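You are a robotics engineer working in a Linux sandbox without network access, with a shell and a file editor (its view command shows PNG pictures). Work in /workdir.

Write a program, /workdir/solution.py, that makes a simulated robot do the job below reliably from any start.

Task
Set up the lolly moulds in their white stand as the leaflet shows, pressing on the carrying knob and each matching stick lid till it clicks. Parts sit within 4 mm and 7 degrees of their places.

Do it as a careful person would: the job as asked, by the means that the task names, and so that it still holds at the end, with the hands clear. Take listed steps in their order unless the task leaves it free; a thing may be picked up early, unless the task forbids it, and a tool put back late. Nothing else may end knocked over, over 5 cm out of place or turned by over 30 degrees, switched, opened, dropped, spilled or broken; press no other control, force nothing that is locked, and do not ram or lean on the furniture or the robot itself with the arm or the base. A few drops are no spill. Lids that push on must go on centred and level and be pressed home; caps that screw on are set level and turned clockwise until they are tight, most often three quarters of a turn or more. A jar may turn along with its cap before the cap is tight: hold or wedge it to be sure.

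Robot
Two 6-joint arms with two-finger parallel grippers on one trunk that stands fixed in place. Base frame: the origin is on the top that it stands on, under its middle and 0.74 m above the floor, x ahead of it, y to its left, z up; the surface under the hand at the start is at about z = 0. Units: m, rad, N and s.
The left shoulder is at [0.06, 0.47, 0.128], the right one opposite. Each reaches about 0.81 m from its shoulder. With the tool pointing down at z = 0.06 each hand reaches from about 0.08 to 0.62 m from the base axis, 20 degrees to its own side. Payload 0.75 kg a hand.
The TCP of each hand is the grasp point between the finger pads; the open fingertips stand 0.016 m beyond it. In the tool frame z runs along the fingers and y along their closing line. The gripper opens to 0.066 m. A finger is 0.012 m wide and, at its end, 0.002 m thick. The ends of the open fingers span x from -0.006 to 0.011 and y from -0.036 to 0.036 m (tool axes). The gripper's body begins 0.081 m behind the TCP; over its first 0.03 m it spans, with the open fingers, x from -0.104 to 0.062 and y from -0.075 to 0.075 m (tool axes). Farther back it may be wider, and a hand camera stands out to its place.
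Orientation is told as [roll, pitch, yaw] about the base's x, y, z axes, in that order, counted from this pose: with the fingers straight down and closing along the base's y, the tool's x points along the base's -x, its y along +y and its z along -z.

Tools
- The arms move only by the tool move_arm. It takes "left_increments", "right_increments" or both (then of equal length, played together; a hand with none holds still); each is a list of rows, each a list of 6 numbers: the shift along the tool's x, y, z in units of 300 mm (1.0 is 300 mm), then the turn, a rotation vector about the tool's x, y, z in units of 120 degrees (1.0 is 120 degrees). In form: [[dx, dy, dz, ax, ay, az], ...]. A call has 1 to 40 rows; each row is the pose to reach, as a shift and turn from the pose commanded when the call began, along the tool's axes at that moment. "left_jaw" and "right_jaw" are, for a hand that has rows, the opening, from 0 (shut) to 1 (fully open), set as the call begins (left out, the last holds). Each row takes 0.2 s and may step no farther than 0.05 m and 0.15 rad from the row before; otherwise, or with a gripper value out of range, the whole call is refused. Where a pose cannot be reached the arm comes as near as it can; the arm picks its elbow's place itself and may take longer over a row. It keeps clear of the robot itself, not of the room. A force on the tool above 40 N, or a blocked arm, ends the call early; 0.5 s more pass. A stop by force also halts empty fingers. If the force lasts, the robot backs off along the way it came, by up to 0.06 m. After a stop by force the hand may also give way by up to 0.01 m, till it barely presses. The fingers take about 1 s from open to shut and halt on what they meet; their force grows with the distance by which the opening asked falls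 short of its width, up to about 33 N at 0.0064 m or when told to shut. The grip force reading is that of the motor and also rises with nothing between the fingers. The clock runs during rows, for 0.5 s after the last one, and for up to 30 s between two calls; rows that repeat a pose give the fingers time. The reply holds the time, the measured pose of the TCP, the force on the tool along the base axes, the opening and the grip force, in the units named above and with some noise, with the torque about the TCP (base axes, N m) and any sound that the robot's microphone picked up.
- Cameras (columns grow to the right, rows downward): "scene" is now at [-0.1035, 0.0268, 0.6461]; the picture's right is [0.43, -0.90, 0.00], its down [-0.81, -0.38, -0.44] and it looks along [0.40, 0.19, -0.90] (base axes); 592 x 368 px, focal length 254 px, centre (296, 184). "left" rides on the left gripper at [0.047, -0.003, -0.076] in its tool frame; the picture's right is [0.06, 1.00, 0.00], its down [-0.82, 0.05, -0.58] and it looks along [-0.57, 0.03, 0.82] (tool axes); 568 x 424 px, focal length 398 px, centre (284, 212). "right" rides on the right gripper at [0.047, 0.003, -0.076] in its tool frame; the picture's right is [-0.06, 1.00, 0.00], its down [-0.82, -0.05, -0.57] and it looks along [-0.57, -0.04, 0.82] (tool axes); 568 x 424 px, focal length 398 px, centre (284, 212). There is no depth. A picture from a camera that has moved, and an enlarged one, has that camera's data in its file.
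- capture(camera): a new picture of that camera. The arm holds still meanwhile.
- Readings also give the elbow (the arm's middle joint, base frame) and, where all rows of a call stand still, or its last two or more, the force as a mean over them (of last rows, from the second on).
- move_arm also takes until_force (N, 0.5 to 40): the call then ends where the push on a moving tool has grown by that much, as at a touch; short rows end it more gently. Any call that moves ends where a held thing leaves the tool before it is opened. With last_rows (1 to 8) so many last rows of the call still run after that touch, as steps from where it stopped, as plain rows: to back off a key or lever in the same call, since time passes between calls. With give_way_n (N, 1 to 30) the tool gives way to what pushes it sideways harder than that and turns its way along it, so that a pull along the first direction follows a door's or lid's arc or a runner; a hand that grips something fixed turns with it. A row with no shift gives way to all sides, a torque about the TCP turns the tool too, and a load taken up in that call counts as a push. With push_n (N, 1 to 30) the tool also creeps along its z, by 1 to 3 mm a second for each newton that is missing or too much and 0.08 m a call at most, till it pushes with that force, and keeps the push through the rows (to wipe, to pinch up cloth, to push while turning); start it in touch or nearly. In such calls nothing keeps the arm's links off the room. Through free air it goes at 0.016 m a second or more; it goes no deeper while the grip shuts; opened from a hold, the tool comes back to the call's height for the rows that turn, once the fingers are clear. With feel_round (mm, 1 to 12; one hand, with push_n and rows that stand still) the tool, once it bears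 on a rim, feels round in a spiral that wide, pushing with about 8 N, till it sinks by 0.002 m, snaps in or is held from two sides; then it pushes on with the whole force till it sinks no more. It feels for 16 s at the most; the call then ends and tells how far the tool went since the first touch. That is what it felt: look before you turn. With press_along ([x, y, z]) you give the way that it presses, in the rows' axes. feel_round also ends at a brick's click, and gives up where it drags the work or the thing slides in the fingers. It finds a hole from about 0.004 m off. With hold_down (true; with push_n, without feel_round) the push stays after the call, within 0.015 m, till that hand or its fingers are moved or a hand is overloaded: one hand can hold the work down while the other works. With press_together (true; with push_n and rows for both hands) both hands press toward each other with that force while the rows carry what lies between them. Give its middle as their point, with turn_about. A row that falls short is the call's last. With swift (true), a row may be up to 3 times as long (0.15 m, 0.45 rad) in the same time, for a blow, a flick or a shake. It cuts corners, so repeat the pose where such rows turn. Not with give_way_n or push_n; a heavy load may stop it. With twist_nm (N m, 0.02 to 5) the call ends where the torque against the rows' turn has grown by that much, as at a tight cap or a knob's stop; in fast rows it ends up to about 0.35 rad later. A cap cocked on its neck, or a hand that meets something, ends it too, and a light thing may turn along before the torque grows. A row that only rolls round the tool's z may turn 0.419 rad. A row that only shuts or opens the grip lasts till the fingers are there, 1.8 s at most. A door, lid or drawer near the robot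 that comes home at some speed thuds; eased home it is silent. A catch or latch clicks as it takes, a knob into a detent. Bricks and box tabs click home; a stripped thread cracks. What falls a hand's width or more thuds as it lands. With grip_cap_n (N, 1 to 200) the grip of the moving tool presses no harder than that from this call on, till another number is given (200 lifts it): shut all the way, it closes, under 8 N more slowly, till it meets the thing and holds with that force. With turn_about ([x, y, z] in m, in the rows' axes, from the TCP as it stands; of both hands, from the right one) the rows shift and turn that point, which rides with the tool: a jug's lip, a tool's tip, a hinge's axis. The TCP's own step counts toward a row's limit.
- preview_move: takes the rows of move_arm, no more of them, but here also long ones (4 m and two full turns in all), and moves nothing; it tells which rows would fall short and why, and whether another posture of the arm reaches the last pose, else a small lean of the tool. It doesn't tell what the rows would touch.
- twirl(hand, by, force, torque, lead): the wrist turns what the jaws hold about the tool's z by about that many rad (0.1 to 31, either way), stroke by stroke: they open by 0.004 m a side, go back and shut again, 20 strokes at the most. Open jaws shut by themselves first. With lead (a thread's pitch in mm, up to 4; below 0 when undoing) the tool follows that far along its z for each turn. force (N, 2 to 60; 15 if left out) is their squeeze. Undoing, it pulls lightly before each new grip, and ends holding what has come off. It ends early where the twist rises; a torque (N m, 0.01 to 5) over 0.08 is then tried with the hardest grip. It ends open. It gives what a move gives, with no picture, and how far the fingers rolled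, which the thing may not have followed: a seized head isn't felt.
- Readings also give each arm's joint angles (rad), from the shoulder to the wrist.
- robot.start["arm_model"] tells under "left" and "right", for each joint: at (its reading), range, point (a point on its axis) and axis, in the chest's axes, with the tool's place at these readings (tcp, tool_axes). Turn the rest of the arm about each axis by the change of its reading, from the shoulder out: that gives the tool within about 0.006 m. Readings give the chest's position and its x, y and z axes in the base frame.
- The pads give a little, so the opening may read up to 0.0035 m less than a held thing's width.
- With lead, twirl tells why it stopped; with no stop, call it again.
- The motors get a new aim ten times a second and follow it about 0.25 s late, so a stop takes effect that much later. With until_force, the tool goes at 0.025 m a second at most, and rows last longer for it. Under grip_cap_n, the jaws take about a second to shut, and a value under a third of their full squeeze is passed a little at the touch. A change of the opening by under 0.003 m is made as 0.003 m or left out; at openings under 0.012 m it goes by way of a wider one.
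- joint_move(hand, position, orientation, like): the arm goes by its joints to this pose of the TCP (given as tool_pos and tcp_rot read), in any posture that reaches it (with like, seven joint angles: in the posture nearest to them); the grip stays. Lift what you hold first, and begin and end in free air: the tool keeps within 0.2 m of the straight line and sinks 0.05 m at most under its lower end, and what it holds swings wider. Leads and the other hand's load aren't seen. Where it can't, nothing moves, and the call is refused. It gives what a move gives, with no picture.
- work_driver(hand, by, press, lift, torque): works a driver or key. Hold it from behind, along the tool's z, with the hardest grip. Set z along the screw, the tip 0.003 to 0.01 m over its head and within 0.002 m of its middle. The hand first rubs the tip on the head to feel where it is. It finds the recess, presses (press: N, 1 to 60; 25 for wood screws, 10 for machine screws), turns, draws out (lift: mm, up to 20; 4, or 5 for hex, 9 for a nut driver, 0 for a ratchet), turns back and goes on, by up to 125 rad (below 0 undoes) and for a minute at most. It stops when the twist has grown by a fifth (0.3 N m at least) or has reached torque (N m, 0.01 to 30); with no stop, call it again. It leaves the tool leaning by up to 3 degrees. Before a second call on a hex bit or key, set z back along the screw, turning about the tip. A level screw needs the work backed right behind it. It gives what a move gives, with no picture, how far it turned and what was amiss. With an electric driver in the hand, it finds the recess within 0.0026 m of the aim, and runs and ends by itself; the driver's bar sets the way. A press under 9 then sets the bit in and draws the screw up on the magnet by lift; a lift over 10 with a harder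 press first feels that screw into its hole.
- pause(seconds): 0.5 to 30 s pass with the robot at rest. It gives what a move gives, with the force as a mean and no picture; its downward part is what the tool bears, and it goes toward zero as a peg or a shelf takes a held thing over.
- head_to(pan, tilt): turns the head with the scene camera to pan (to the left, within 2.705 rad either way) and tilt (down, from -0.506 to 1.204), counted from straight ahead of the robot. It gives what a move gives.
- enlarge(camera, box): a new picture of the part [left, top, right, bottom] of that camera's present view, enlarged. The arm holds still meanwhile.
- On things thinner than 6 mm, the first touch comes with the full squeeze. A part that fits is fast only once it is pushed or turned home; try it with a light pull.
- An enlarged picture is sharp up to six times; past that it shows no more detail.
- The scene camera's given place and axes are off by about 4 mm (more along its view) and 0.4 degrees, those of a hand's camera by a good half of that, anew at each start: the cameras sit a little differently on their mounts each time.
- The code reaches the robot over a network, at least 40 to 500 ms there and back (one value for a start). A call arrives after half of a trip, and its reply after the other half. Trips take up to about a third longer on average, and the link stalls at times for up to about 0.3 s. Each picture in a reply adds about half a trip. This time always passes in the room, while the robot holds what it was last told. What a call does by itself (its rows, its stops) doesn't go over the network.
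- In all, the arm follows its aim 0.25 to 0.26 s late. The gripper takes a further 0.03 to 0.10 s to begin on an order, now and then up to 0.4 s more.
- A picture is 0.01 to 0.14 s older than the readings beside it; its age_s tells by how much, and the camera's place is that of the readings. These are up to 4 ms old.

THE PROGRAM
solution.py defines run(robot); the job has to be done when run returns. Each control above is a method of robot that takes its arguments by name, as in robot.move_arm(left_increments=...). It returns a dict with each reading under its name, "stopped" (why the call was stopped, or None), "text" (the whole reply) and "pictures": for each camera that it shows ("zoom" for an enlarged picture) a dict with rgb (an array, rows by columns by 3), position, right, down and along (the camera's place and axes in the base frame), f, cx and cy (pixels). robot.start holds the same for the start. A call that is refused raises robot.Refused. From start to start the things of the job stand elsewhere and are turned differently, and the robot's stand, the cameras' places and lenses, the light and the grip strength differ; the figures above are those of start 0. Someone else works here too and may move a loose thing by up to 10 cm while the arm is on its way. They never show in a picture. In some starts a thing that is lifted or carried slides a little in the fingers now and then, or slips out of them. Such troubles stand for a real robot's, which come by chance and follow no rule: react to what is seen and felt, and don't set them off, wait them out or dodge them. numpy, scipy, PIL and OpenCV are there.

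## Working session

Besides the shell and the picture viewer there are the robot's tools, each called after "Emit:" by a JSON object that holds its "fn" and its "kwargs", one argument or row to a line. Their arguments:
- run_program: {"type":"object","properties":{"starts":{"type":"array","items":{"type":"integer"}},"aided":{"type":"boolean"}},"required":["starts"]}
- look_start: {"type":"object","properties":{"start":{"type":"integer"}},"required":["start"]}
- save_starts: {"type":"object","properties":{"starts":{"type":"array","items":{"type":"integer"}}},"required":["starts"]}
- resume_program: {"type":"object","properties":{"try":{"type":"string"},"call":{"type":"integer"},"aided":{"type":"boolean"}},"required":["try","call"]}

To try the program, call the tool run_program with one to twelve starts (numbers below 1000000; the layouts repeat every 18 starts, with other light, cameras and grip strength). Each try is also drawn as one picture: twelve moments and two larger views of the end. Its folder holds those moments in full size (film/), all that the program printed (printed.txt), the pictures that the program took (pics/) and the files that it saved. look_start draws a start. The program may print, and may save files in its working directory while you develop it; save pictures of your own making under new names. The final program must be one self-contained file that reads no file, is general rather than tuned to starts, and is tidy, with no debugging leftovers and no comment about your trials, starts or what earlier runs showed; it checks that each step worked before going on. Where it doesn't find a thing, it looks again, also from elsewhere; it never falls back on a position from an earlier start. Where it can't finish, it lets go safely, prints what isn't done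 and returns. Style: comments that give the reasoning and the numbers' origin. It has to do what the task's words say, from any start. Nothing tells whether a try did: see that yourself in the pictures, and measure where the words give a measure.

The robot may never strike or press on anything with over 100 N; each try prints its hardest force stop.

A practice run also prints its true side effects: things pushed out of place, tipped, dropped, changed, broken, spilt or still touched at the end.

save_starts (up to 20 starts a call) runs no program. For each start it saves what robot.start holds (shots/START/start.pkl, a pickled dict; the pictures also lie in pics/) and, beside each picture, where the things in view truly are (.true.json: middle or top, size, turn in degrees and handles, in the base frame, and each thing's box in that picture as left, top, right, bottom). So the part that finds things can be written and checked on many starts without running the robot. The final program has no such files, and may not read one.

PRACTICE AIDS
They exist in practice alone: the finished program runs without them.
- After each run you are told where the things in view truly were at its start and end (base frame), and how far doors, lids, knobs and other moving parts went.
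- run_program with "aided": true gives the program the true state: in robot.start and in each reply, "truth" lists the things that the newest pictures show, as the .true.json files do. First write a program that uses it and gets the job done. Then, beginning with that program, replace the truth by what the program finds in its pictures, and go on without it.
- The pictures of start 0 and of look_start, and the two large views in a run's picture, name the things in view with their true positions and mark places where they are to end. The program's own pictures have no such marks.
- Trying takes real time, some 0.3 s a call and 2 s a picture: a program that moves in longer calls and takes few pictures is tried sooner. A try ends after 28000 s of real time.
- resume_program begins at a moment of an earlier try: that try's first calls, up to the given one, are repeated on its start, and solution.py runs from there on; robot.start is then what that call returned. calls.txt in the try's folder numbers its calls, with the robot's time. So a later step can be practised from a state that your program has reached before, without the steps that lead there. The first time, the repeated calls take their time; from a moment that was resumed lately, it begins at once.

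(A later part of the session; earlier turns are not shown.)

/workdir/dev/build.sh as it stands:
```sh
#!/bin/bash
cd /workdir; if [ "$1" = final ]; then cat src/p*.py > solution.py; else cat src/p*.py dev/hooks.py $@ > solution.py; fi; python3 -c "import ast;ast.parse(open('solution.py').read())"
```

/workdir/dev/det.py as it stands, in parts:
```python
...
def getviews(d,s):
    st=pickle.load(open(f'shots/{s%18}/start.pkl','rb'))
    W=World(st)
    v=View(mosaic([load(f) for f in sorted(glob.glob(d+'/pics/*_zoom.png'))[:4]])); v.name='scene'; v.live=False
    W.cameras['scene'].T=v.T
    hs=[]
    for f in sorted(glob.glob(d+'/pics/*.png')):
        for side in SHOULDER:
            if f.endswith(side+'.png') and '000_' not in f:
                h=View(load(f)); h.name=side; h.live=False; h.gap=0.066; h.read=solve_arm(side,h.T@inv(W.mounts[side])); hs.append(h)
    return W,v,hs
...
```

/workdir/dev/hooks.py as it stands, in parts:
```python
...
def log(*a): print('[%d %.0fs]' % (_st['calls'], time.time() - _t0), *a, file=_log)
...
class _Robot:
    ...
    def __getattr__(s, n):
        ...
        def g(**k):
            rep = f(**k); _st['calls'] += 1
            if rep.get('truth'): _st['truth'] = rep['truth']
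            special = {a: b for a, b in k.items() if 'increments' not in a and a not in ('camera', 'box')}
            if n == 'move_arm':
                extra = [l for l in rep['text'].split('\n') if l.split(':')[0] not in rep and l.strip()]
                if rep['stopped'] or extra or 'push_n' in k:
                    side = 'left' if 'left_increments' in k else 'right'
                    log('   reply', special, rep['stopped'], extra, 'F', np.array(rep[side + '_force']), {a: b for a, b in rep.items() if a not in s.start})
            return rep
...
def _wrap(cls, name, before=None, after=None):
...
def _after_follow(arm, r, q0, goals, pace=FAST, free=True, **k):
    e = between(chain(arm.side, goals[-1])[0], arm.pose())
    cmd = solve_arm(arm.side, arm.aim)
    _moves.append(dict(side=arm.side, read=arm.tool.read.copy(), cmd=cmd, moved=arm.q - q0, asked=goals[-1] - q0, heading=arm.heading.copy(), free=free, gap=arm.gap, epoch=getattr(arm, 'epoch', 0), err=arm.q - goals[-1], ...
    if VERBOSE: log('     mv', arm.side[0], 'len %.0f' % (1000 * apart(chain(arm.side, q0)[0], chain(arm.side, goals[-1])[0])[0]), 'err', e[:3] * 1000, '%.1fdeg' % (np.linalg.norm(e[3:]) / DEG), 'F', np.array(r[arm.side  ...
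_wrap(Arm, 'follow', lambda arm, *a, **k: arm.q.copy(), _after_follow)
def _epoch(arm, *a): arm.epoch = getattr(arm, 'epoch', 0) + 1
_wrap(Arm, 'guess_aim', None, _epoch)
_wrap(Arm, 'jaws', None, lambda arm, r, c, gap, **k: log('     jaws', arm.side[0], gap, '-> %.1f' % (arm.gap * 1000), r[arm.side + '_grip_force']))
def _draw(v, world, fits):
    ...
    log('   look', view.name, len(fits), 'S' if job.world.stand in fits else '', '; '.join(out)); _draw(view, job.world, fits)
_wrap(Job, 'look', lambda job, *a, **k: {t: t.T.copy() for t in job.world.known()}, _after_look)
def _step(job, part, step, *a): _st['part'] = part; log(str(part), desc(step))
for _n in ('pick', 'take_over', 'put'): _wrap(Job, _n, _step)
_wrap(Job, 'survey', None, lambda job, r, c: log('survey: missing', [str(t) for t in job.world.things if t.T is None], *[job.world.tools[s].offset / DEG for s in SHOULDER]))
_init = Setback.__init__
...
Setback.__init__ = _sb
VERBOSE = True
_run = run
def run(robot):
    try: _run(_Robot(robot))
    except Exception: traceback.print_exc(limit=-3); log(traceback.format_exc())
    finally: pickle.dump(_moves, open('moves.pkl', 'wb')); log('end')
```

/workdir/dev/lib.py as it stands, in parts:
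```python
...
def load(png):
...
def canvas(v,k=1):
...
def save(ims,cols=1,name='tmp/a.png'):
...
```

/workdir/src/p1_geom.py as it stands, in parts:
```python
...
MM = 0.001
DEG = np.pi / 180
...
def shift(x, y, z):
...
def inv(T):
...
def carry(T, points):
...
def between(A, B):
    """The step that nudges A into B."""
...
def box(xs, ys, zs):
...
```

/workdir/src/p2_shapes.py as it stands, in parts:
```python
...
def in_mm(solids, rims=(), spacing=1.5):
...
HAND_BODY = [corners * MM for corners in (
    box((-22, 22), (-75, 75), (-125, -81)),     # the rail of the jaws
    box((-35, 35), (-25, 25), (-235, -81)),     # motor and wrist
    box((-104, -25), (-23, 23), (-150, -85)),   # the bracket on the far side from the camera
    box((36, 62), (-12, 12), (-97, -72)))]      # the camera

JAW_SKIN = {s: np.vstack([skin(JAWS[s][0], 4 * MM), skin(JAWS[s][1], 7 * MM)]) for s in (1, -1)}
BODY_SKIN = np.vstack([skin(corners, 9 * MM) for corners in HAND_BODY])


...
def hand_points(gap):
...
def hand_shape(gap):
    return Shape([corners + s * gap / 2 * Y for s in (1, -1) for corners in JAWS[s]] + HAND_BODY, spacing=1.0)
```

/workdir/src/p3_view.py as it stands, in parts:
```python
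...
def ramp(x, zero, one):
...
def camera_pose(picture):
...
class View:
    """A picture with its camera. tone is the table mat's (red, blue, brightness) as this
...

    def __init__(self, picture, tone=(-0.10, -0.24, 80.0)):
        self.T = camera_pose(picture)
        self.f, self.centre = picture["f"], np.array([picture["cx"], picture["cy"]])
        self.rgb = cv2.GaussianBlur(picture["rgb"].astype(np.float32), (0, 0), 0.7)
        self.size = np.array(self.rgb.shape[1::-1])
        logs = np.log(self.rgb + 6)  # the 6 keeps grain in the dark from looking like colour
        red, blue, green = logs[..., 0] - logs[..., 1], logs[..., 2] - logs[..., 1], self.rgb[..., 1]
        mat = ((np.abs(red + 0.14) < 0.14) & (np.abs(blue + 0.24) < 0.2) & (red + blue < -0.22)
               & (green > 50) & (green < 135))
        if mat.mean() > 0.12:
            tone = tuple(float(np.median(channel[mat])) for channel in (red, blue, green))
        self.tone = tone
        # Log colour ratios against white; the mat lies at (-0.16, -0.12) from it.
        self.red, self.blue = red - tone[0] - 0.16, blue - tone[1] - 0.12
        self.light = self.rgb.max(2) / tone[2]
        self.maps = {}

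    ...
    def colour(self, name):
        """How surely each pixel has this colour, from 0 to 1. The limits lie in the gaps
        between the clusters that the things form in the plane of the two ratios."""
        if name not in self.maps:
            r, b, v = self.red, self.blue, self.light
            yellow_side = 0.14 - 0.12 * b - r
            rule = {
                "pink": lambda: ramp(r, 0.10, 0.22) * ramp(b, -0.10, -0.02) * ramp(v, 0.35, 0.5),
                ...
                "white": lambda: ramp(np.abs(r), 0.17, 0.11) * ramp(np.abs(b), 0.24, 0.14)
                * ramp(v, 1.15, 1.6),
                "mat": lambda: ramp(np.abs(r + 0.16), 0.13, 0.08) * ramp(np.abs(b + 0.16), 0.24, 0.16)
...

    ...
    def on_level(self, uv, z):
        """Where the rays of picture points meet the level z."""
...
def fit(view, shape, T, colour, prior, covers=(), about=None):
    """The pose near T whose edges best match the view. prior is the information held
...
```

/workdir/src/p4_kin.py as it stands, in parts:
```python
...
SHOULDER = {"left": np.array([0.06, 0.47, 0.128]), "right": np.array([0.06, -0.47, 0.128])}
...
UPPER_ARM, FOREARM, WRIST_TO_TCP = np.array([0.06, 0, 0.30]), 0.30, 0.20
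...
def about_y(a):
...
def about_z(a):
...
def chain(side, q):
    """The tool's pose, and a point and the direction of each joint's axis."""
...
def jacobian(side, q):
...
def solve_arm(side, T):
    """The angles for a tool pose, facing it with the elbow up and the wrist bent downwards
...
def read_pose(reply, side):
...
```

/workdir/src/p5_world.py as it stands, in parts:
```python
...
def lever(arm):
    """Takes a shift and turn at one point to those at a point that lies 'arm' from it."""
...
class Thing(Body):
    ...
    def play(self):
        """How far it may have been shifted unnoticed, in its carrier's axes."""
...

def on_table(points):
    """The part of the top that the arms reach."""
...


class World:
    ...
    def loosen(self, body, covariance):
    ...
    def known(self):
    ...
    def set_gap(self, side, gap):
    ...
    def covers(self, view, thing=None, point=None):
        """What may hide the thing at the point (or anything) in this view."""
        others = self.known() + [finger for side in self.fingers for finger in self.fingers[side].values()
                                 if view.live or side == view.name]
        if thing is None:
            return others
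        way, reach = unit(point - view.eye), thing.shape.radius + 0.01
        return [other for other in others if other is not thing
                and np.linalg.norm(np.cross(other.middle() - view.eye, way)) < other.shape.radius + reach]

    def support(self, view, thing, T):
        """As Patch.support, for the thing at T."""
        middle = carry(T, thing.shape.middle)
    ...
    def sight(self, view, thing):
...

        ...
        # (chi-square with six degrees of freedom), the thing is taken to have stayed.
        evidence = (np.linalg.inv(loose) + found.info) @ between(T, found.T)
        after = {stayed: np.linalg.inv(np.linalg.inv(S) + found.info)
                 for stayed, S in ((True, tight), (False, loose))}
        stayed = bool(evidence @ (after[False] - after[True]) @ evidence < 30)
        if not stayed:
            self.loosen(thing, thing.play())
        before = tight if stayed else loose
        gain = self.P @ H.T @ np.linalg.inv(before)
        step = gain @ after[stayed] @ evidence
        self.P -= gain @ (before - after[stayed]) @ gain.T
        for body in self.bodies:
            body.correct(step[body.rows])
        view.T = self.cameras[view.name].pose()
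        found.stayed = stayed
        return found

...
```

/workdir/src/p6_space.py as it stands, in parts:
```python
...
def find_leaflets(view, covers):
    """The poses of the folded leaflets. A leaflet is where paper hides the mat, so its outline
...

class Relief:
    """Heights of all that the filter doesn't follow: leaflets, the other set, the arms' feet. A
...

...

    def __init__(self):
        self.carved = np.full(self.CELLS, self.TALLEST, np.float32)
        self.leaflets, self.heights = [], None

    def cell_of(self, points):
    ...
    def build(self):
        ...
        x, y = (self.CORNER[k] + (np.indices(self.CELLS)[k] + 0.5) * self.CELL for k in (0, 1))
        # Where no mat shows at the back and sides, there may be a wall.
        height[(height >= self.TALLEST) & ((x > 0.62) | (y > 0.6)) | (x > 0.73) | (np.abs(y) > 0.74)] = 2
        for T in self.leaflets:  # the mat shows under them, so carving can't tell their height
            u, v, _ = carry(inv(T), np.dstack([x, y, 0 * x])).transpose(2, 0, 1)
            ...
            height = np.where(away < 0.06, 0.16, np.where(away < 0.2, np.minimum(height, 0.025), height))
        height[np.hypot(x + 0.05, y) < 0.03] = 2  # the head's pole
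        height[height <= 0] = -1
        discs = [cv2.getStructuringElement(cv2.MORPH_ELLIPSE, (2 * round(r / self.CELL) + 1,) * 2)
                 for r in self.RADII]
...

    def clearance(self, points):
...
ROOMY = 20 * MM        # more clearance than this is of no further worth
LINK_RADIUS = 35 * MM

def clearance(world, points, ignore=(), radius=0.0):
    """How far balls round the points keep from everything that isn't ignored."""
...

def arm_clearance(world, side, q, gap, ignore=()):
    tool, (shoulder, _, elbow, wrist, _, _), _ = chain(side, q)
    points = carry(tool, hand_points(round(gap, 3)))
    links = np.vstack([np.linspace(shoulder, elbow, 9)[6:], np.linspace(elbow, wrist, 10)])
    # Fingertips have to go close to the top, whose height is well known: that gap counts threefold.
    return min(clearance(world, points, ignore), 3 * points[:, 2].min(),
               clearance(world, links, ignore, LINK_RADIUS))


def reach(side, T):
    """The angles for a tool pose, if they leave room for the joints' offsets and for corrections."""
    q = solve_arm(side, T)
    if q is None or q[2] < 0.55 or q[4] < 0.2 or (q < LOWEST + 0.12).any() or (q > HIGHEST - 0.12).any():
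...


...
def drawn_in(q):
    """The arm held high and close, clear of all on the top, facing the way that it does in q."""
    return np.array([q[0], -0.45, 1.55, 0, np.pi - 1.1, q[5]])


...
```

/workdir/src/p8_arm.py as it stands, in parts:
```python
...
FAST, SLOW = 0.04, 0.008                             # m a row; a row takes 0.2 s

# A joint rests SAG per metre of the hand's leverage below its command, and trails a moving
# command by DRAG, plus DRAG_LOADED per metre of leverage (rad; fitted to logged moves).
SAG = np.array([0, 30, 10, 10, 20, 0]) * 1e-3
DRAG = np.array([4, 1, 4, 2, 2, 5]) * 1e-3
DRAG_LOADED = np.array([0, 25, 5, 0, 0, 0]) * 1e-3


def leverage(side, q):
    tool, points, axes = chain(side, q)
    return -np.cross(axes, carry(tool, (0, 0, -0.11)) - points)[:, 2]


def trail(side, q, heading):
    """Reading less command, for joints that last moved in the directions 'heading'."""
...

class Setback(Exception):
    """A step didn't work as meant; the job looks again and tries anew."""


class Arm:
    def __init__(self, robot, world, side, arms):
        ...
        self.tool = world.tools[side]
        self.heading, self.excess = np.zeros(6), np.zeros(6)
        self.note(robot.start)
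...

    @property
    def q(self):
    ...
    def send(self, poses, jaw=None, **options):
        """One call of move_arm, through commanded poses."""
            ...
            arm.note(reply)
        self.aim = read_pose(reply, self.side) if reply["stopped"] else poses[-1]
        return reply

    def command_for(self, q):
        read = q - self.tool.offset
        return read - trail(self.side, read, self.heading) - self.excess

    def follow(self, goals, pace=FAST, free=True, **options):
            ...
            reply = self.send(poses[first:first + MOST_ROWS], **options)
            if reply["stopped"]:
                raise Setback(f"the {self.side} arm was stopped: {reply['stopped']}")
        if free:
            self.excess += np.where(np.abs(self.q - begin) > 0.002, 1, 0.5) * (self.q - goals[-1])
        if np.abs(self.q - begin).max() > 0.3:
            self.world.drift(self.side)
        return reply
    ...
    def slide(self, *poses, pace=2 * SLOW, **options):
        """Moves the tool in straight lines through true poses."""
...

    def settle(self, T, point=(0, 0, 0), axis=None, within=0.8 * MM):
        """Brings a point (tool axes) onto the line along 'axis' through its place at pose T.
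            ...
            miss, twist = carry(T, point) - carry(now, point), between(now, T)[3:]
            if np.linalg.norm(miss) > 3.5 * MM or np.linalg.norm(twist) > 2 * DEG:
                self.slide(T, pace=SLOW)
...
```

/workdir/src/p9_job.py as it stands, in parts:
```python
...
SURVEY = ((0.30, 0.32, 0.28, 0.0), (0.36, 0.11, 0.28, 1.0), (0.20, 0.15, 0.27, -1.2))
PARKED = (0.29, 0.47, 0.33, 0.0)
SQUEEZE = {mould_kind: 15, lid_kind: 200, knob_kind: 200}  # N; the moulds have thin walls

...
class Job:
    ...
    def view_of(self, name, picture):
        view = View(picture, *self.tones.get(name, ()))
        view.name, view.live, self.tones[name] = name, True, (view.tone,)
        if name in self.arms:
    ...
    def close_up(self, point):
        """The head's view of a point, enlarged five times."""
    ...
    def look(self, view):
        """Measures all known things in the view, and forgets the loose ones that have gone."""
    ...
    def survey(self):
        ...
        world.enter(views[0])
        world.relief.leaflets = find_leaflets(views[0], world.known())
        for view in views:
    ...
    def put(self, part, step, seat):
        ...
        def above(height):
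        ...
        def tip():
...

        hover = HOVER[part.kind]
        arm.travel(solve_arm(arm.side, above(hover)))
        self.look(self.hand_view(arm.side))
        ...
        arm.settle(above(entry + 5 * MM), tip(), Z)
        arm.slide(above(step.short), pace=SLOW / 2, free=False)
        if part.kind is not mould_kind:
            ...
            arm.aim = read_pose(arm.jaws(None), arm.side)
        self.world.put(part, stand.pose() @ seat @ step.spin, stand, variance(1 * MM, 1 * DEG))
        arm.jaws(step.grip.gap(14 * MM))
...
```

Emit:
{"fn": "resume_program", "kwargs": {
  "try": "008_start1",
  "call": 54
}}

```text
start 1: the program ran to its end; ended at 193 s after 24 calls; force stops 1, the hardest at 40 N; side effects: lolly knob is still touched; lolly knob does not stay where it was left; picture: runs/011_start1/film.png
truly, at the start (base frame, m): lolly stand middle [0.233, -0.045, 0.032], turned 91.0 degrees; pink lolly mould middle [0.227, 0.086, 0.043], turned -73.0 degrees; yellow lolly mould middle [0.102, -0.037, 0.043], turned 3.0 degrees; teal lolly mould middle [0.309, 0.101, 0.043], turned 170.0 degrees; teal lolly mould middle [0.021, 0.22, 0.043], turned -143.0 degrees; yellow lolly mould middle [0.394, 0.095, 0.043], turned 100.0 degrees; pink lolly mould middle [0.181, 0.224, 0.043], turned -81.0 degrees; pink stick lid middle [0.377, -0.321, 0.017], turned -113.0 degrees; yellow stick lid middle [0.301, -0.394, 0.017], turned 36.0 degrees; teal stick lid middle [0.134, -0.263, 0.017], turned 10.0 degrees; teal stick lid middle [0.106, -0.111, 0.017], turned -127.0 degrees; yellow stick lid middle [0.22, -0.305, 0.017], turned 23.0 degrees; pink stick lid middle [0.383, -0.125, 0.017], turned 166.0 degrees; carrying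 knob middle [0.084, -0.188, 0.014], turned 41.0 degrees; drying holder middle [0.289, -0.199, 0.035], turned -87.0 degrees; guide post middle [0.359, -0.463, 0.099], turned -87.0 degrees
truly, at the end (base frame, m): lolly stand middle [0.238, -0.052, 0.058], turned 90.0 degrees; pink lolly mould middle [0.227, 0.086, 0.043], turned -73.0 degrees; yellow lolly mould middle [0.102, -0.037, 0.043], turned 3.0 degrees; teal lolly mould middle [0.309, 0.101, 0.043], turned 170.0 degrees; teal lolly mould middle [0.021, 0.22, 0.043], turned -143.0 degrees; yellow lolly mould middle [0.394, 0.095, 0.043], turned 100.0 degrees; pink lolly mould middle [0.181, 0.224, 0.043], turned -81.0 degrees; pink stick lid middle [0.377, -0.321, 0.017], turned -113.0 degrees; yellow stick lid middle [0.301, -0.394, 0.017], turned 36.0 degrees; teal stick lid middle [0.134, -0.263, 0.017], turned 10.0 degrees; teal stick lid middle [0.106, -0.111, 0.017], turned -127.0 degrees; yellow stick lid middle [0.22, -0.305, 0.017], turned 23.0 degrees; pink stick lid middle [0.383, -0.125, 0.017], turned 166.0 degrees; carrying knob middle [0.237, -0.048, 0.128], turned 27.0 degrees; drying holder middle [0.289, -0.199, 0.035], turned -87.0 degrees; guide post middle [0.359, -0.463, 0.099], turned -87.0 degrees
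 after the stop); the commanded pose is now the measured one'}
5 [-2.  -0.4 -5.6] [ 1.  -2.1 -0.2] [-14.   -7.6  25.7 -68.7  -8.  -24.6] {'stops so far': '1, the hardest at 40 N'}
6 [ -1.3  -0.3 -20.7] [-0.1 -0.2  0.1] [-15.5  -0.3   1.2   8.7  12.  -17.2] {'stops so far': '1, the hardest at 40 N'}
7 [  2.7   1.6 -10.4] [ 0.3 -2.   0.2] [  2.9   1.7   9.6 -16.8 -14.3  10.5] {'stops so far': '1, the hardest at 40 N'}
8 [  3.6   2.6 -18. ] [-0.8  1.6 -0.1] [  6.6   6.    9.8  -3.1 -12.9  14.3] {'stops so far': '1, the hardest at 40 N'}
9 [ -2.6   0.8 -11.6] [ 1.  -2.6 -0.1] [-15.8  -3.2   9.6 -16.5   2.7 -26.1] {'stops so far': '1, the hardest at 40 N'}
10 [-0.9 -2.3 -4.7] [-0.3 -1.7  0. ] [-14.3 -13.2  30.8 -96.5 -17.  -28.7] {'stops so far': '1, the hardest at 40 N'}
11 [ 3.2  2.6 -9.9] [-0.9  2.9 -0.4] [  7.4   0.5  29.6 -55.4 -32.5  10.3] {'stops so far': '1, the hardest at 40 N'}
12 [  2.   -1.2 -12.5] [ 0.4 -1.   0.3] [  0.1  -4.3  26.8 -64.4 -23.2  -4.4] {'stops so far': '1, the hardest at 40 N'}
13 [ -1.3   1.9 -17.4] [0.  0.3 0. ] [ -9.8   3.5   9.1   8.2   9.3 -11.7] {'stops so far': '1, the hardest at 40 N'}
14 [ -0.8  -2.2 -16.5] [-1.   5.9 -0.2] [-11.8  -3.1  10.1 -22.6   7.8 -11.2] {'stops so far': '1, the hardest at 40 N'}
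15 [-1.5  3.4 -3.3] [ 0.4 -1.  -0.6] [ -9.2  -1.6  28.3 -50.1 -17.3 -17.1] {'stops so far': '1, the hardest at 40 N'}
16 [  0.5   2.1 -19.9] [ 0.  -0.9  0.1] [ -7.2   2.8   4.7  13.5  -3.6 -16.3] {'stops so far': '1, the hardest at 40 N'}
17 [ 1.   2.  -8.1] [-0.2 -1.4 -0.1] [ -4.1  -1.4  18.8 -33.9 -17.8 -14.4] {'stops so far': '1, the hardest at 40 N'}
18 [ -1.4   1.2 -14.7] [ 0.3 -0.4 -0.1] [ -9.7  -0.3  16.5 -26.6   1.4 -13.5] {'stops so far': '1, the hardest at 40 N'}
19 [ -0.2   0.4 -20.7] [ 0.3 -0.7  0.7] [-10.7   0.9   2.6   2.3  15.8  -7. ] {'stops so far': '1, the hardest at 40 N'}
20 [  1.7   2.3 -21.4] [-1.3  2.9  0.2] [ -4.5   6.8  -1.1  31.9   3.2 -11.2] {'stops so far': '1, the hardest at 40 N'}
21 [-0.3 -1.5 -5.4] [ 0.8 -1.9 -0.6] [ -7.4  -8.9  28.  -82.6 -25.  -19.2] {'stops so far': '1, the hardest at 40 N'}
22 [-2.1 -2.1 -8.5] [ 0.6 -0.6 -0.2] [-15.9 -10.4  29.  -85.6  -1.3 -25.3] {'stops so far': '1, the hardest at 40 N'}
23 [  2.1   2.8 -13.5] [-0.1  0.5  0. ] [  1.4   1.3  23.5 -41.1 -19.8   2.8] {'stops so far': '1, the hardest at 40 N'}
0 K 68.3 rms 0.421 range 51
1 K -77.8 rms 5.362 range 77
2 K 7.9 rms 3.832 range 44
3 K 39.3 rms 0.152 range 46
4 K -11.6 rms 0.829 range 36
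5 K 1.7 rms 0.053 range 6
```

```bash
cd /workdir; head -6 runs/011_start1/printed.txt | cut -c1-600
```

```text
0 [ 0.3 -0.3 -3.8] [-0.2  1.1  9.2] [ 0.  -0.4 -0.2  0.9 -2.9 -1.2] {}
1 [  2.6   1.9 -13.3] [-3.3 -0.7 24.4] [-1.6  2.4 -1.1 12.4 -2.  -2.8] {'heard': 'snap'}
2 [ -4.7  -0.4 -16.9] [ 4.7  3.3 28. ] [-1.7  2.7 -1.4  9.8 10.5  0.3] {}
3 [ 0.8  2.1 -3.5] [ 0.3 -5.3 11.4] [-1.8  2.5 -1.6 14.3  0.5 -4. ] {}
4 [  1.8   0.2 -21.9] [ 0.5 -8.  37.8] [-1.5  2.3 -2.8 13.2 -1.4 -1.8] {'stops so far': '1, the hardest at 40 N', 'stopped in row 6 (left hand)': 'the force on the tool passed its limit at 40 N (the readings are from after the stop); the commanded pose is now the measured one'}
5 [-2.  -0.4 -5.6] [ 1.  -2.1 -0.2] [-14.   -7.6  25.7 -68.7  -8.  -24.6] {'stops so far': '1, the hardest at 40 N'}
```

```bash
cd /workdir; ls runs/008_start1/pics | sed -n 1,200p | grep png | tr '\n' ' ' | cut -c1-700; python3 - <<'E'
import sys; sys.path[:0]=['dev']
from lib import *
ims=[]
for f,c in (('101_right','yellow'),('078_right','pink'),('030_right','white')):
    v=View(load(f'runs/008_start1/pics/{f}.png')); print(v.tone)
    ims+=[canvas(v),np.dstack([v.colour(c),v.colour('mat'),v.colour('black')]).__mul__(255).astype(np.uint8)]
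    if c=='white':
        for p in ((284,50),(284,150),(284,215),(284,260),(284,280),(100,50),(100,300),(200,200),(230,60)): print(p,'%.2f %.2f %.2f'%(v.red[p[::-1]],v.blue[p[::-1]],v.light[p[::-1]]))
save(ims,2)
E
```

```text
000_left.png 000_right.png 000_scene.png 005_zoom.png 006_zoom.png 007_zoom.png 008_zoom.png 011_left.png 013_left.png 016_left.png 020_right.png 023_right.png 026_right.png 031_right.png 033_right.png 040_right.png 045_right.png 046_left.png 048_left.png 056_left.png 057_right.png 061_left.png 062_zoom.png 065_left.png 066_zoom.png 074_zoom.png 078_left.png 082_right.png 085_right.png 093_right.png 096_right.png 097_zoom.png 100_right.png 101_zoom.png 107_right.png 110_right.png 112_right.png 119_right.png 121_right.png 122_zoom.png 127_right.png 128_zoom.png 137_right.png 141_left.png 143_left.png 150_left.png 152_left.png 153_zoom.png 156_left.png 157_zoom.png 163_left.png 167_right.png 1Traceback (most recent call last):
  File "<stdin>", line 5, in <module>
  File "/workdir/dev/lib.py", line 5, in load
    j=json.load(open(png[:-4]+'.json'))
                ~~~~^^^^^^^^^^^^^^^^^^
FileNotFoundError: [Errno 2] No such file or directory: 'runs/008_start1/pics/101_right.json'
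```

View /workdir/tmp/a.png

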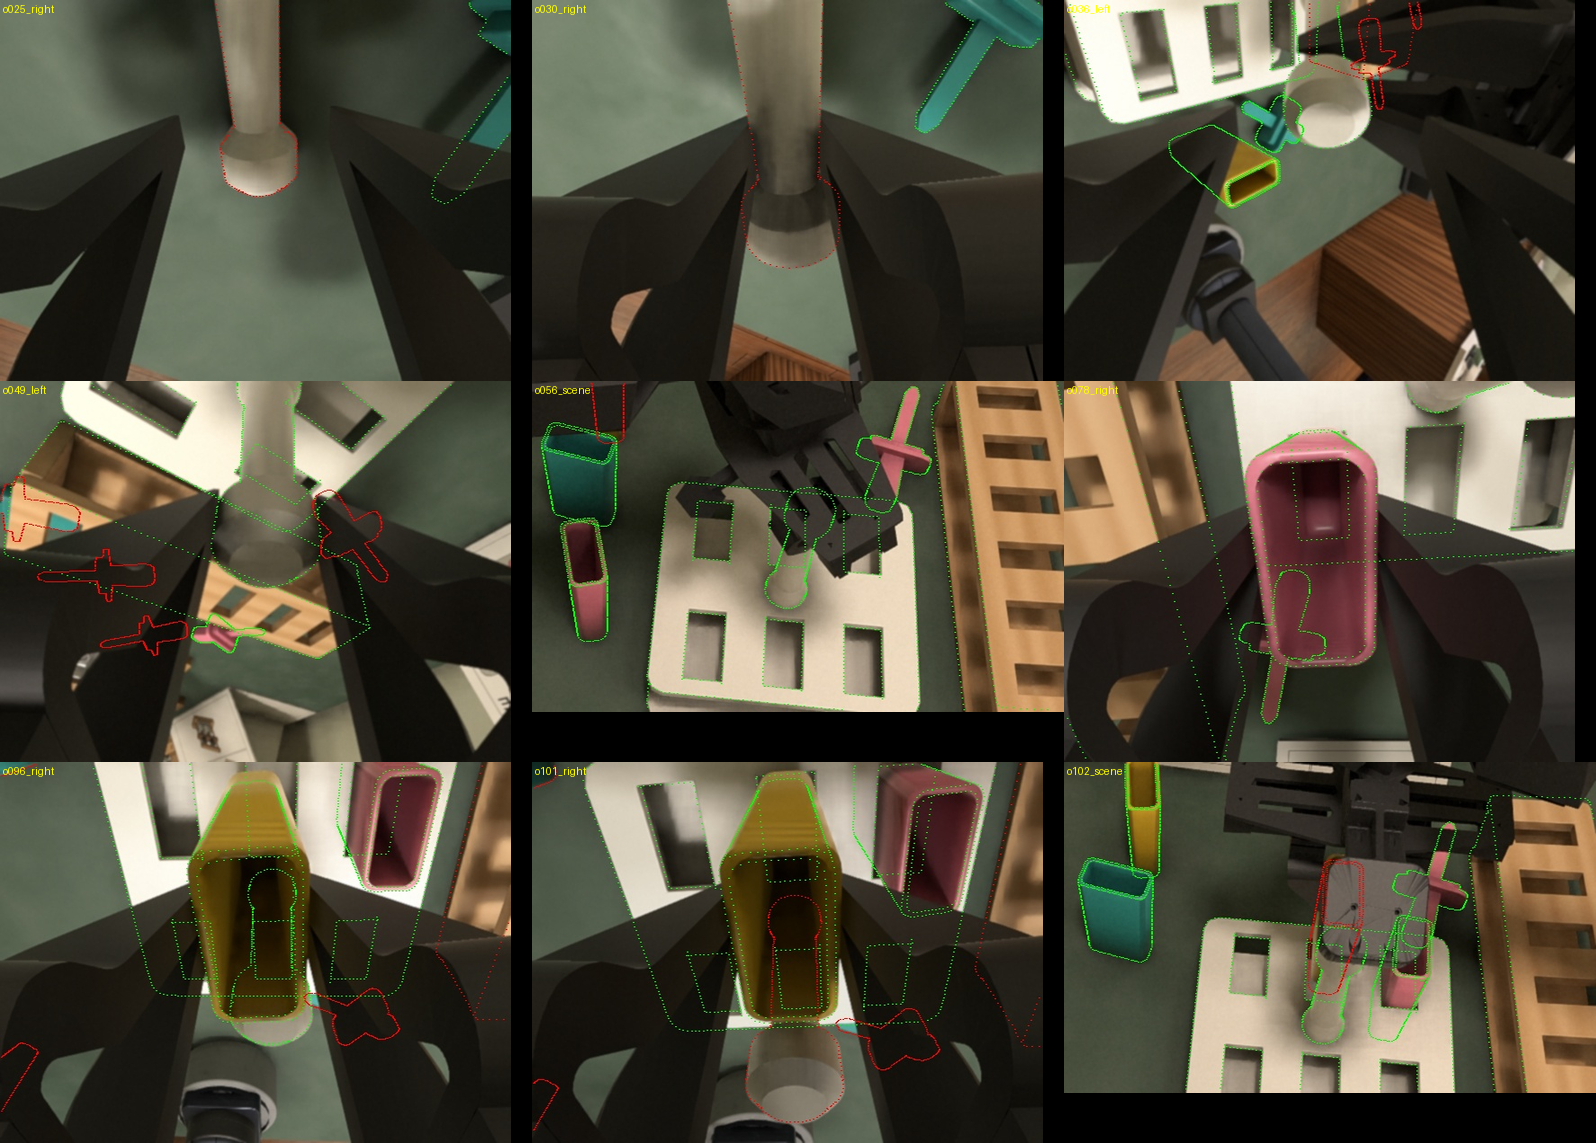

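```bash
cd /workdir; python3 - <<'E'
import sys; sys.path[:0]=['dev']
from lib import *
ims=[];ms=[]
for f,c in (('127_right','yellow'),('100_right','pink'),('040_right','white')):
    v=View(load(f'runs/008_start1/pics/{f}.png')); print(v.tone)
    ims+=[canvas(v)[:,130:440]]; ms+=[np.dstack([v.colour(c),v.colour('mat'),v.colour('black')]).__mul__(255).astype(np.uint8)[:,130:440]]
    if c=='white':
        for p in ((284,50),(284,150),(284,215),(284,260),(284,280),(100,50),(100,300),(200,200),(230,60)): print(p,'%.2f %.2f %.2f'%(v.red[p[::-1]],v.blue[p[::-1]],v.light[p[::-1]]))
save(ims+ms,3)
E
```

```text
(-0.10408806800842285, -0.18280410766601562, 89.11723327636719)
(-0.1, -0.24, 80.0)
(-0.09873533248901367, -0.18810367584228516, 96.96116638183594)
(284, 50) 0.01 -0.16 1.22
(284, 150) 0.01 -0.17 0.94
(284, 215) 0.02 -0.13 0.79
(284, 260) 0.02 -0.13 0.87
(284, 280) 0.02 -0.11 1.07
(100, 50) -0.15 -0.11 1.45
(100, 300) 0.03 -0.13 0.30
(200, 200) 0.03 -0.11 0.42
(230, 60) -0.01 -0.16 1.26
```

View /workdir/tmp/a.png

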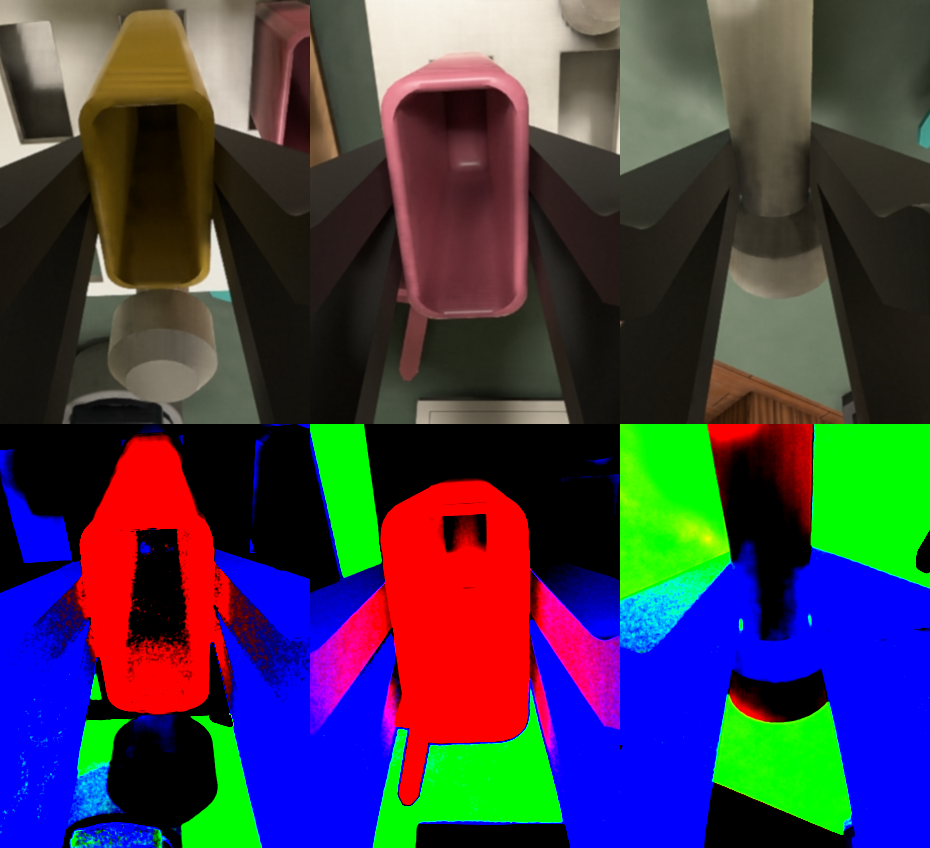

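```bash
cd /workdir; python3 - <<'E'
def sub(p,a,b,n=1):
    s=open(p).read(); assert s.count(a)>=1,(p,a); open(p,'w').write(s.replace(a,b))
def cut(p,a,b,new):
    s=open(p).read(); i=s.index(a); j=s.index(b,i) if b else len(s); open(p,'w').write(s[:i]+new+s[j:])
p='src/p6_space.py'
sub(p,'''        self.leaflets, self.heights = [], None
''','''        self.leaflets, self.walls, self.heights = [], None, None
''')
sub(p,'''        # Where no mat shows at the back and sides, there may be a wall.
        height[(height >= self.TALLEST) & ((x > 0.62) | (y > 0.6)) | (x > 0.73) | (np.abs(y) > 0.74)] = 2
''','')
sub(p,'''        height[np.hypot(x + 0.05, y) < 0.03] = 2  # the head's pole
''','''        height[np.hypot(x + 0.05, y) < 0.03] = 2  # the head's pole
        height[(x > self.walls[0]) | (y > self.walls[1]) | (y < -0.74)] = 2
''')
sub(p,'''class Relief:''','''def find_walls(view):
    """How far the mat runs ahead and to the left: walls stand along those two edges."""
    rows, columns = np.nonzero(cv2.erode(view.colour("mat"), np.ones((3, 3), np.uint8)) > 0.5)
    x, y, _ = view.on_level(np.c_[columns, rows] + 0.5, 0.0).T
    edges = []
    for along in (x[y > 0.25], y[x > 0.2]):
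        counts, limits = np.histogram(along, np.arange(0.4, 0.9, 0.005))
        edges.append(limits[1:][counts > 0.2 * counts.max()].max())
    return edges


class Relief:''')
cut(p,'def arm_clearance','def reach','''def arm_clearance(world, side, q, gap, ignore=()):
    tool, (shoulder, _, elbow, wrist, _, _), _ = chain(side, q)
    points = carry(tool, hand_points(round(gap, 3)))
    # The upper arm is shaped like an L, and its corner is what comes near the wall.
    corner = shoulder + about_z(q[0]) @ about_y(q[1]) @ (UPPER_ARM * Z)
    # Fingertips have to go close to the top, whose height is well known: that gap counts threefold.
    return min(clearance(world, points, ignore), 3 * points[:, 2].min(),
               clearance(world, np.linspace(elbow, wrist, 10), ignore, LINK_RADIUS),
               world.relief.walls[1] - corner[1] - CORNER_RADIUS)


''')
sub(p,"LINK_RADIUS = 35 * MM","LINK_RADIUS, CORNER_RADIUS = 35 * MM, 48 * MM")
sub(p,"return np.array([q[0], -0.45, 1.55, 0, np.pi - 1.1, q[5]])","return np.array([q[0], -0.15, 1.25, 0, np.pi - 1.1, q[5]])")

p='src/p8_arm.py'
cut(p,'# A joint rests SAG','def leverage','''# A joint rests SAG per metre of the hand's leverage below its command, and trails a moving
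# command by DRAG, plus DRAG_LOADED per metre of leverage (rad). These and the joints'
# STIFFNESS (N m a rad) are fitted to the arms' readings.
SAG = np.array([0, 38, 33, 88, 71, 0]) * 1e-3
DRAG = np.array([4.7, 0, 7.6, 1.6, 1.5, 3.9]) * 1e-3
DRAG_LOADED = np.array([0, 24, 0, 0, 0, 0]) * 1e-3
STIFFNESS = np.array([68, 195, 170, 39, 39, 20])


''')
cut(p,'        self.heading, self.excess =','    @property','''        self.heading = np.zeros(6)
        self.note(robot.start)
        self.reckon_aim()

    def note(self, reply):
        self.tool.read = solve_arm(self.side, read_pose(reply, self.side))
        self.wrench = np.r_[reply[self.side + "_force"], reply[self.side + "_torque"]]
        self.gap = reply[self.side + "_finger_gap"]
        self.world.set_gap(self.side, self.gap)

    def reckon_aim(self):
        """The robot doesn't tell its command, but the force reading shows how far off that lies."""
        read = self.tool.read
        give = jacobian(self.side, read).T @ self.wrench / STIFFNESS
        self.aim = chain(self.side, read - trail(self.side, read, 0) - give)[0]

''')
sub(p,'''        self.aim = read_pose(reply, self.side) if reply["stopped"] else poses[-1]
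        return reply
''','''        self.aim = poses[-1]
        if reply["stopped"] or "push_n" in options:
            self.reckon_aim()
        if reply["stopped"] and "push_n" not in options:
            raise Setback(f"the {self.side} arm was {reply['stopped']}")
        return reply
''')
sub(p,"return read - trail(self.side, read, self.heading) - self.excess","return read - trail(self.side, read, self.heading)")
sub(p,'''            if reply["stopped"]:
                raise Setback(f"the {self.side} arm was stopped: {reply['stopped']}")
        if free:
            self.excess += np.where(np.abs(self.q - begin) > 0.002, 1, 0.5) * (self.q - goals[-1])
''','''        if free:
            missed = np.where(np.abs(self.q - begin) > 0.002, 0.7, 0.5) * (self.q - goals[-1])
            self.aim = chain(self.side, commands[-1] + missed)[0]
''')
sub(p,"within=0.8 * MM):","within=1.0 * MM):")
sub(p,"if np.linalg.norm(miss) > 3.5 * MM or","if np.linalg.norm(miss) > 4 * MM or")
s=open(p).read()
s+='''
    def press(self, T, point, forces):
        """Pushes straight down at a point (tool axes) with these forces in turn, till it clicks,
        and keeps the tool turned as in T. A command that merely lay lower would bend the wrist,
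        so each joint is given the lead that its share of the force needs."""
        self.heading[:] = 0
        command, pushing = self.command_for(self.q), 0.0
        for force in forces:
            J = lever(self.pose()[:3, :3] @ point) @ jacobian(self.side, self.q)
            command = command - J[2] * (force - pushing) / STIFFNESS
            command = command + np.linalg.solve(J, np.r_[0, 0, 0, 0.7 * between(self.pose(), T)[3:]])
            reply = self.send([chain(self.side, command)[0]] * 3)
            pushing = self.wrench[2]
            if clicked(reply):
                return True
        return False

    def relax(self):
        """Takes all load off the tool, leaving it where it is."""
        self.heading[:] = 0
        self.send([chain(self.side, self.command_for(self.q))[0]] * 2)

    def feel_round(self, force):
        """Lets the robot feel for the opening under the held part, and push it in."""
        down = [float(value) for value in self.aim[:3, :3].T @ -Z]
        return clicked(self.send([self.aim] * 10, push_n=force, feel_round=4, press_along=down))
'''
s=s.replace('''class Setback(''','''def clicked(reply):
    return any(word in str(reply.get("heard")) for word in ("snap", "click"))


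class Setback(''')
open(p,'w').write(s)

p='src/p5_world.py'
sub(p,'''def on_table(points):''','''class Limb:
    """A hand or forearm, as something that hides things from the other cameras."""

    colour = "black"

    def __init__(self, shape, T):
        self.shape, self.T = shape, T

    def pose(self):
        return self.T

    def middle(self):
        return carry(self.T, self.shape.middle)


def on_table(points):''')
cut(p,'''        others = self.known() + [finger''','''        if thing is None:
            return others''','''        others = self.known()
        for side, tool in self.tools.items():
            if side == view.name:
                others += self.fingers[side].values()
            elif view.live:
                q = tool.read + tool.offset
                T, points, _ = chain(side, q)
                others += [Limb(hand_shape(round(2 * self.fingers[side][1].T[1, 3], 3)), T),
                           Limb(FOREARM_SHAPE, pose(about_z(q[0]) @ about_y(q[1] + q[2]), points[2]))]
''')
p='src/p2_shapes.py'
sub(p,'''

JAW_SKIN =''','''FOREARM_SHAPE = in_mm([box((-30, 30), (-45, 45), (-30, 330))], spacing=50)
JAW_SKIN =''')
sub(p,'+ HAND_BODY, spacing=1.0)','+ HAND_BODY, spacing=0.05)')

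p='src/p9_job.py'
sub(p,"PARKED = (0.29, 0.47, 0.33, 0.0)","PARKED = (0.32, 0.45, 0.35, 0.0)")
sub(p,"mould_kind: 15,","mould_kind: 22,")
sub(p,"        world.relief.leaflets = find_leaflets(views[0], world.known())","        world.relief.leaflets, world.relief.walls = find_leaflets(views[0], world.known()), find_walls(views[0])")
cut(p,'''        arm.slide(above(step.short), pace''','''        self.world.put(part, stand.pose() @ seat @ step.spin''','''        arm.slide(above(entry - 8 * MM), pace=SLOW / 2, free=False)
        if height() > entry - 3.5 * MM:
            self.look(self.close_up(part.middle()))
            arm.feel_round(8)
        if part.kind is mould_kind:
            arm.slide(shift(0, 0, step.short - height()) @ arm.pose(), pace=SLOW, free=False)
        else:
            arm.slide(shift(0, 0, -height()) @ arm.pose(), pace=SLOW / 2, free=False)
            if not arm.press(above(0), tip(), (10, 15, 20, 25, 30)):
                self.look(self.close_up(part.middle()))
                arm.relax()
                arm.feel_round(8)
                if not arm.press(above(0), tip(), (10, 15, 20, 25, 30)):
                    print("no click", part)
        arm.relax()
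''')
sub(p,'''        hover = HOVER[part.kind]
''','''        def height():
            return carry(inv(stand.pose() @ seat), part.pose()[:3, 3])[2]

        hover = HOVER[part.kind]
''')

p='dev/hooks.py'
sub(p,"_wrap(Arm, 'guess_aim', None, _epoch)\n","")
sub(p,"def _epoch(arm, *a): arm.epoch = getattr(arm, 'epoch', 0) + 1\n","""def _after_send(arm, r, aim0, poses, jaw=None, **k):
    arm.raw = getattr(arm, 'raw', aim0) @ inv(aim0) @ poses[-1]
    if 'push_n' in k: arm.epoch = getattr(arm, 'epoch', 0) + 1; arm.raw = arm.aim.copy()
    _sends.append(dict(side=arm.side, read=arm.tool.read.copy(), raw=solve_arm(arm.side, arm.raw), epoch=getattr(arm, 'epoch', 0), wrench=arm.wrench.copy()))
    if 'heard' in r: log('     HEARD', r['heard'])
    if _st.get('press'): log('     press F', arm.wrench[:3], 'tool', between(_st['press'][0], arm.pose())[:3] * 1000, between(_st['press'][0], arm.pose())[3:] / DEG)
_sends = []
_wrap(Arm, 'send', lambda arm, *a, **k: arm.aim.copy(), _after_send)
_wrap(Arm, 'press', lambda arm, T, *a: _st.update(press=[T]), lambda *a: _st.update(press=None))
""")
sub(p,"cmd=cmd, moved","cmd=cmd, raw=solve_arm(arm.side, arm.raw), pace=pace, moved")
sub(p,"pickle.dump(_moves, open('moves.pkl', 'wb'));","pickle.dump(_moves, open('moves.pkl', 'wb')); pickle.dump(_sends, open('sends.pkl', 'wb'));")
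sub(p,"_wrap(Job, 'look', lambda job, *a, **k: {t: t.T.copy() for t in job.world.known()}, _after_look)","""def _state(w): return dict(P=w.P.astype(np.float32), mounts=w.mounts, bodies=[(None if b.T is None else b.T.copy(), w.bodies.index(b.carrier) if b.carrier else None) for b in w.bodies], tools={s: (t.read.copy(), t.offset.copy()) for s, t in w.tools.items()})
def _before_look(job, view, *a, **k):
    if DUMP: pickle.dump(dict(world=_state(job.world), pic={**view.pic, 'rgb': cv2.imencode('.png', view.pic['rgb'])[1]}, tone=view.tone, name=view.name, read=getattr(view, 'read', None), gap=getattr(view, 'gap', None), part=job.world.things.index(_st['part']) if _st.get('part') else None), open('s%03d.pkl' % _st['calls'], 'wb'))
    return {t: t.T.copy() for t in job.world.known()}
_wrap(Job, 'look', _before_look, _after_look)
_wrap(Job, 'view_of', None, lambda job, v, c, name, pic: setattr(v, 'pic', pic))""")
sub(p,"VERBOSE = True","VERBOSE = DUMP = True")
sub(p,"log('   reply', special, rep['stopped'], extra, 'F', np.array(rep[side + '_force']), {a: b for a, b in rep.items() if a not in s.start})","log('   reply', rep['stopped'], 'F', np.array(rep[side + '_force']), {a: b for a, b in rep.items() if a not in s.start and 'mean' not in a and 'allow' not in a})")
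sub(p,"*[job.world.tools[s].offset / DEG for s in SHOULDER]))","*[job.world.tools[s].offset / DEG for s in SHOULDER], 'walls', job.world.relief.walls))")
E
python3 - <<'E'
import sys; sys.path[:0]=['/workdir/dev']
from det import *
for s in range(9):
    W,v,hs=getviews(f'runs/007_start{s}',s); print(np.array(find_walls(v))*1000,end=' ')
v=View(load('runs/008_start1/pics/082_right.png'))
for f in ('011_left','013_left','020_right','097_zoom'):
    v=View(load(f'runs/008_start1/pics/{f}.png'))
    print(f,{c:np.array([np.median(v.red[v.colour(c)>.9]),np.median(v.blue[v.colour(c)>.9])]) for c in ('pink','teal','yellow','wood','white') if (v.colour(c)>.9).sum()>50})
E
```

```text
[735. 790.] [680. 575.] [660. 775.] [685. 585.] [735. 730.] [720. 735.] [680. 580.] [735. 785.] [670. 630.] 011_left {'pink': array([0.47, 0.01], dtype=float32), 'teal': array([-0.58, -0.06], dtype=float32), 'yellow': array([ 0.17, -1.23], dtype=float32), 'wood': array([ 0.26, -0.25], dtype=float32), 'white': array([-0.  , -0.03], dtype=float32)}
013_left {'pink': array([0.46, 0.06], dtype=float32), 'teal': array([-0.57, -0.05], dtype=float32), 'yellow': array([ 0.19, -0.92], dtype=float32), 'wood': array([ 0.25, -0.26], dtype=float32), 'white': array([ 0.01, -0.04], dtype=float32)}
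020_right {'pink': array([0.48, 0.12], dtype=float32), 'teal': array([-0.64, -0.04], dtype=float32), 'yellow': array([ 0.16, -0.95], dtype=float32), 'wood': array([ 0.19, -0.26], dtype=float32), 'white': array([-0.01, -0.04], dtype=float32)}
097_zoom {'pink': array([0.51, 0.15], dtype=float32), 'teal': array([-0.66, -0.03], dtype=float32), 'yellow': array([ 0.17, -1.13], dtype=float32), 'wood': array([ 0.22, -0.3 ], dtype=float32), 'white': array([-0.  , -0.01], dtype=float32)}
```

```bash
cd /workdir; cat > dev/ed.py <<'E'
def sub(p,a,b):
    s=open(p).read(); assert s.count(a)>=1,(p,a); open(p,'w').write(s.replace(a,b))
def cut(p,a,b,new):
    s=open(p).read(); i=s.index(a); j=s.index(b,i) if b else len(s); open(p,'w').write(s[:i]+new+s[j:])
P1,P2,P3,P4,P5,P6,P7,P8,P9=['/workdir/src/'+n for n in ('p1_geom.py','p2_shapes.py','p3_view.py','p4_kin.py','p5_world.py','p6_space.py','p7_plan.py','p8_arm.py','p9_job.py')]
H='/workdir/dev/hooks.py'
E
python3 - <<'E'
import sys; sys.path[:0]=['dev']
from ed import *
sub(P3,'''    def __init__(self, picture, tone=(-0.10, -0.24, 80.0)):
        self.T = camera_pose(picture)''','''    def __init__(self, picture, name="scene", tone=(-0.10, -0.24, 80.0)):
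        self.name, self.T = name, camera_pose(picture)''')
sub(P3,'''                * ramp(v, 1.15, 1.6),''','''                * np.maximum(ramp(v, 1.15, 1.6), shaded * ramp(v, 0.5, 0.8) * ramp(r, -0.1, -0.05)),''')
sub(P3,'''            rule = {''','''            shaded = self.name != "scene"  # a hand casts its shadow on what its camera sees
            rule = {''')
sub(P9,'''        view = View(picture, *self.tones.get(name, ()))
        view.name, view.live, self.tones[name] = name, True, (view.tone,)''','''        view = View(picture, name, *self.tones.get(name, ()))
        view.live, self.tones[name] = True, (view.tone,)''')
cut(P5,'''        evidence = (np.linalg.inv(loose) + found.info)''','''        before = tight if stayed''','''        evidence = (np.linalg.inv(loose) + found.info) @ between(T, found.T)
        after = {stayed: np.linalg.inv(np.linalg.inv(S) + found.info)
                 for stayed, S in ((True, tight), (False, loose))}
        stayed = bool(evidence @ (after[False] - after[True]) @ evidence < 30)
        if not stayed:
            # It may also have strayed to a neighbour's edges, so a shift has to explain clearly more.
            held = fit(view, thing.shape, T, thing.colour, np.linalg.inv(tight), covers)
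            if held.share > found.share - 0.12:
                found, stayed = held, True
                evidence = (np.linalg.inv(tight) + found.info) @ between(T, found.T)
                after[True] = np.linalg.inv(np.linalg.inv(tight) + found.info)
            else:
                self.loosen(thing, thing.play())
''')
E
sed -i 's/h=View(load(f)); h.name=side/h=View(load(f),side)/' dev/det.py; dev/build.sh
```

```text
(no output)
```

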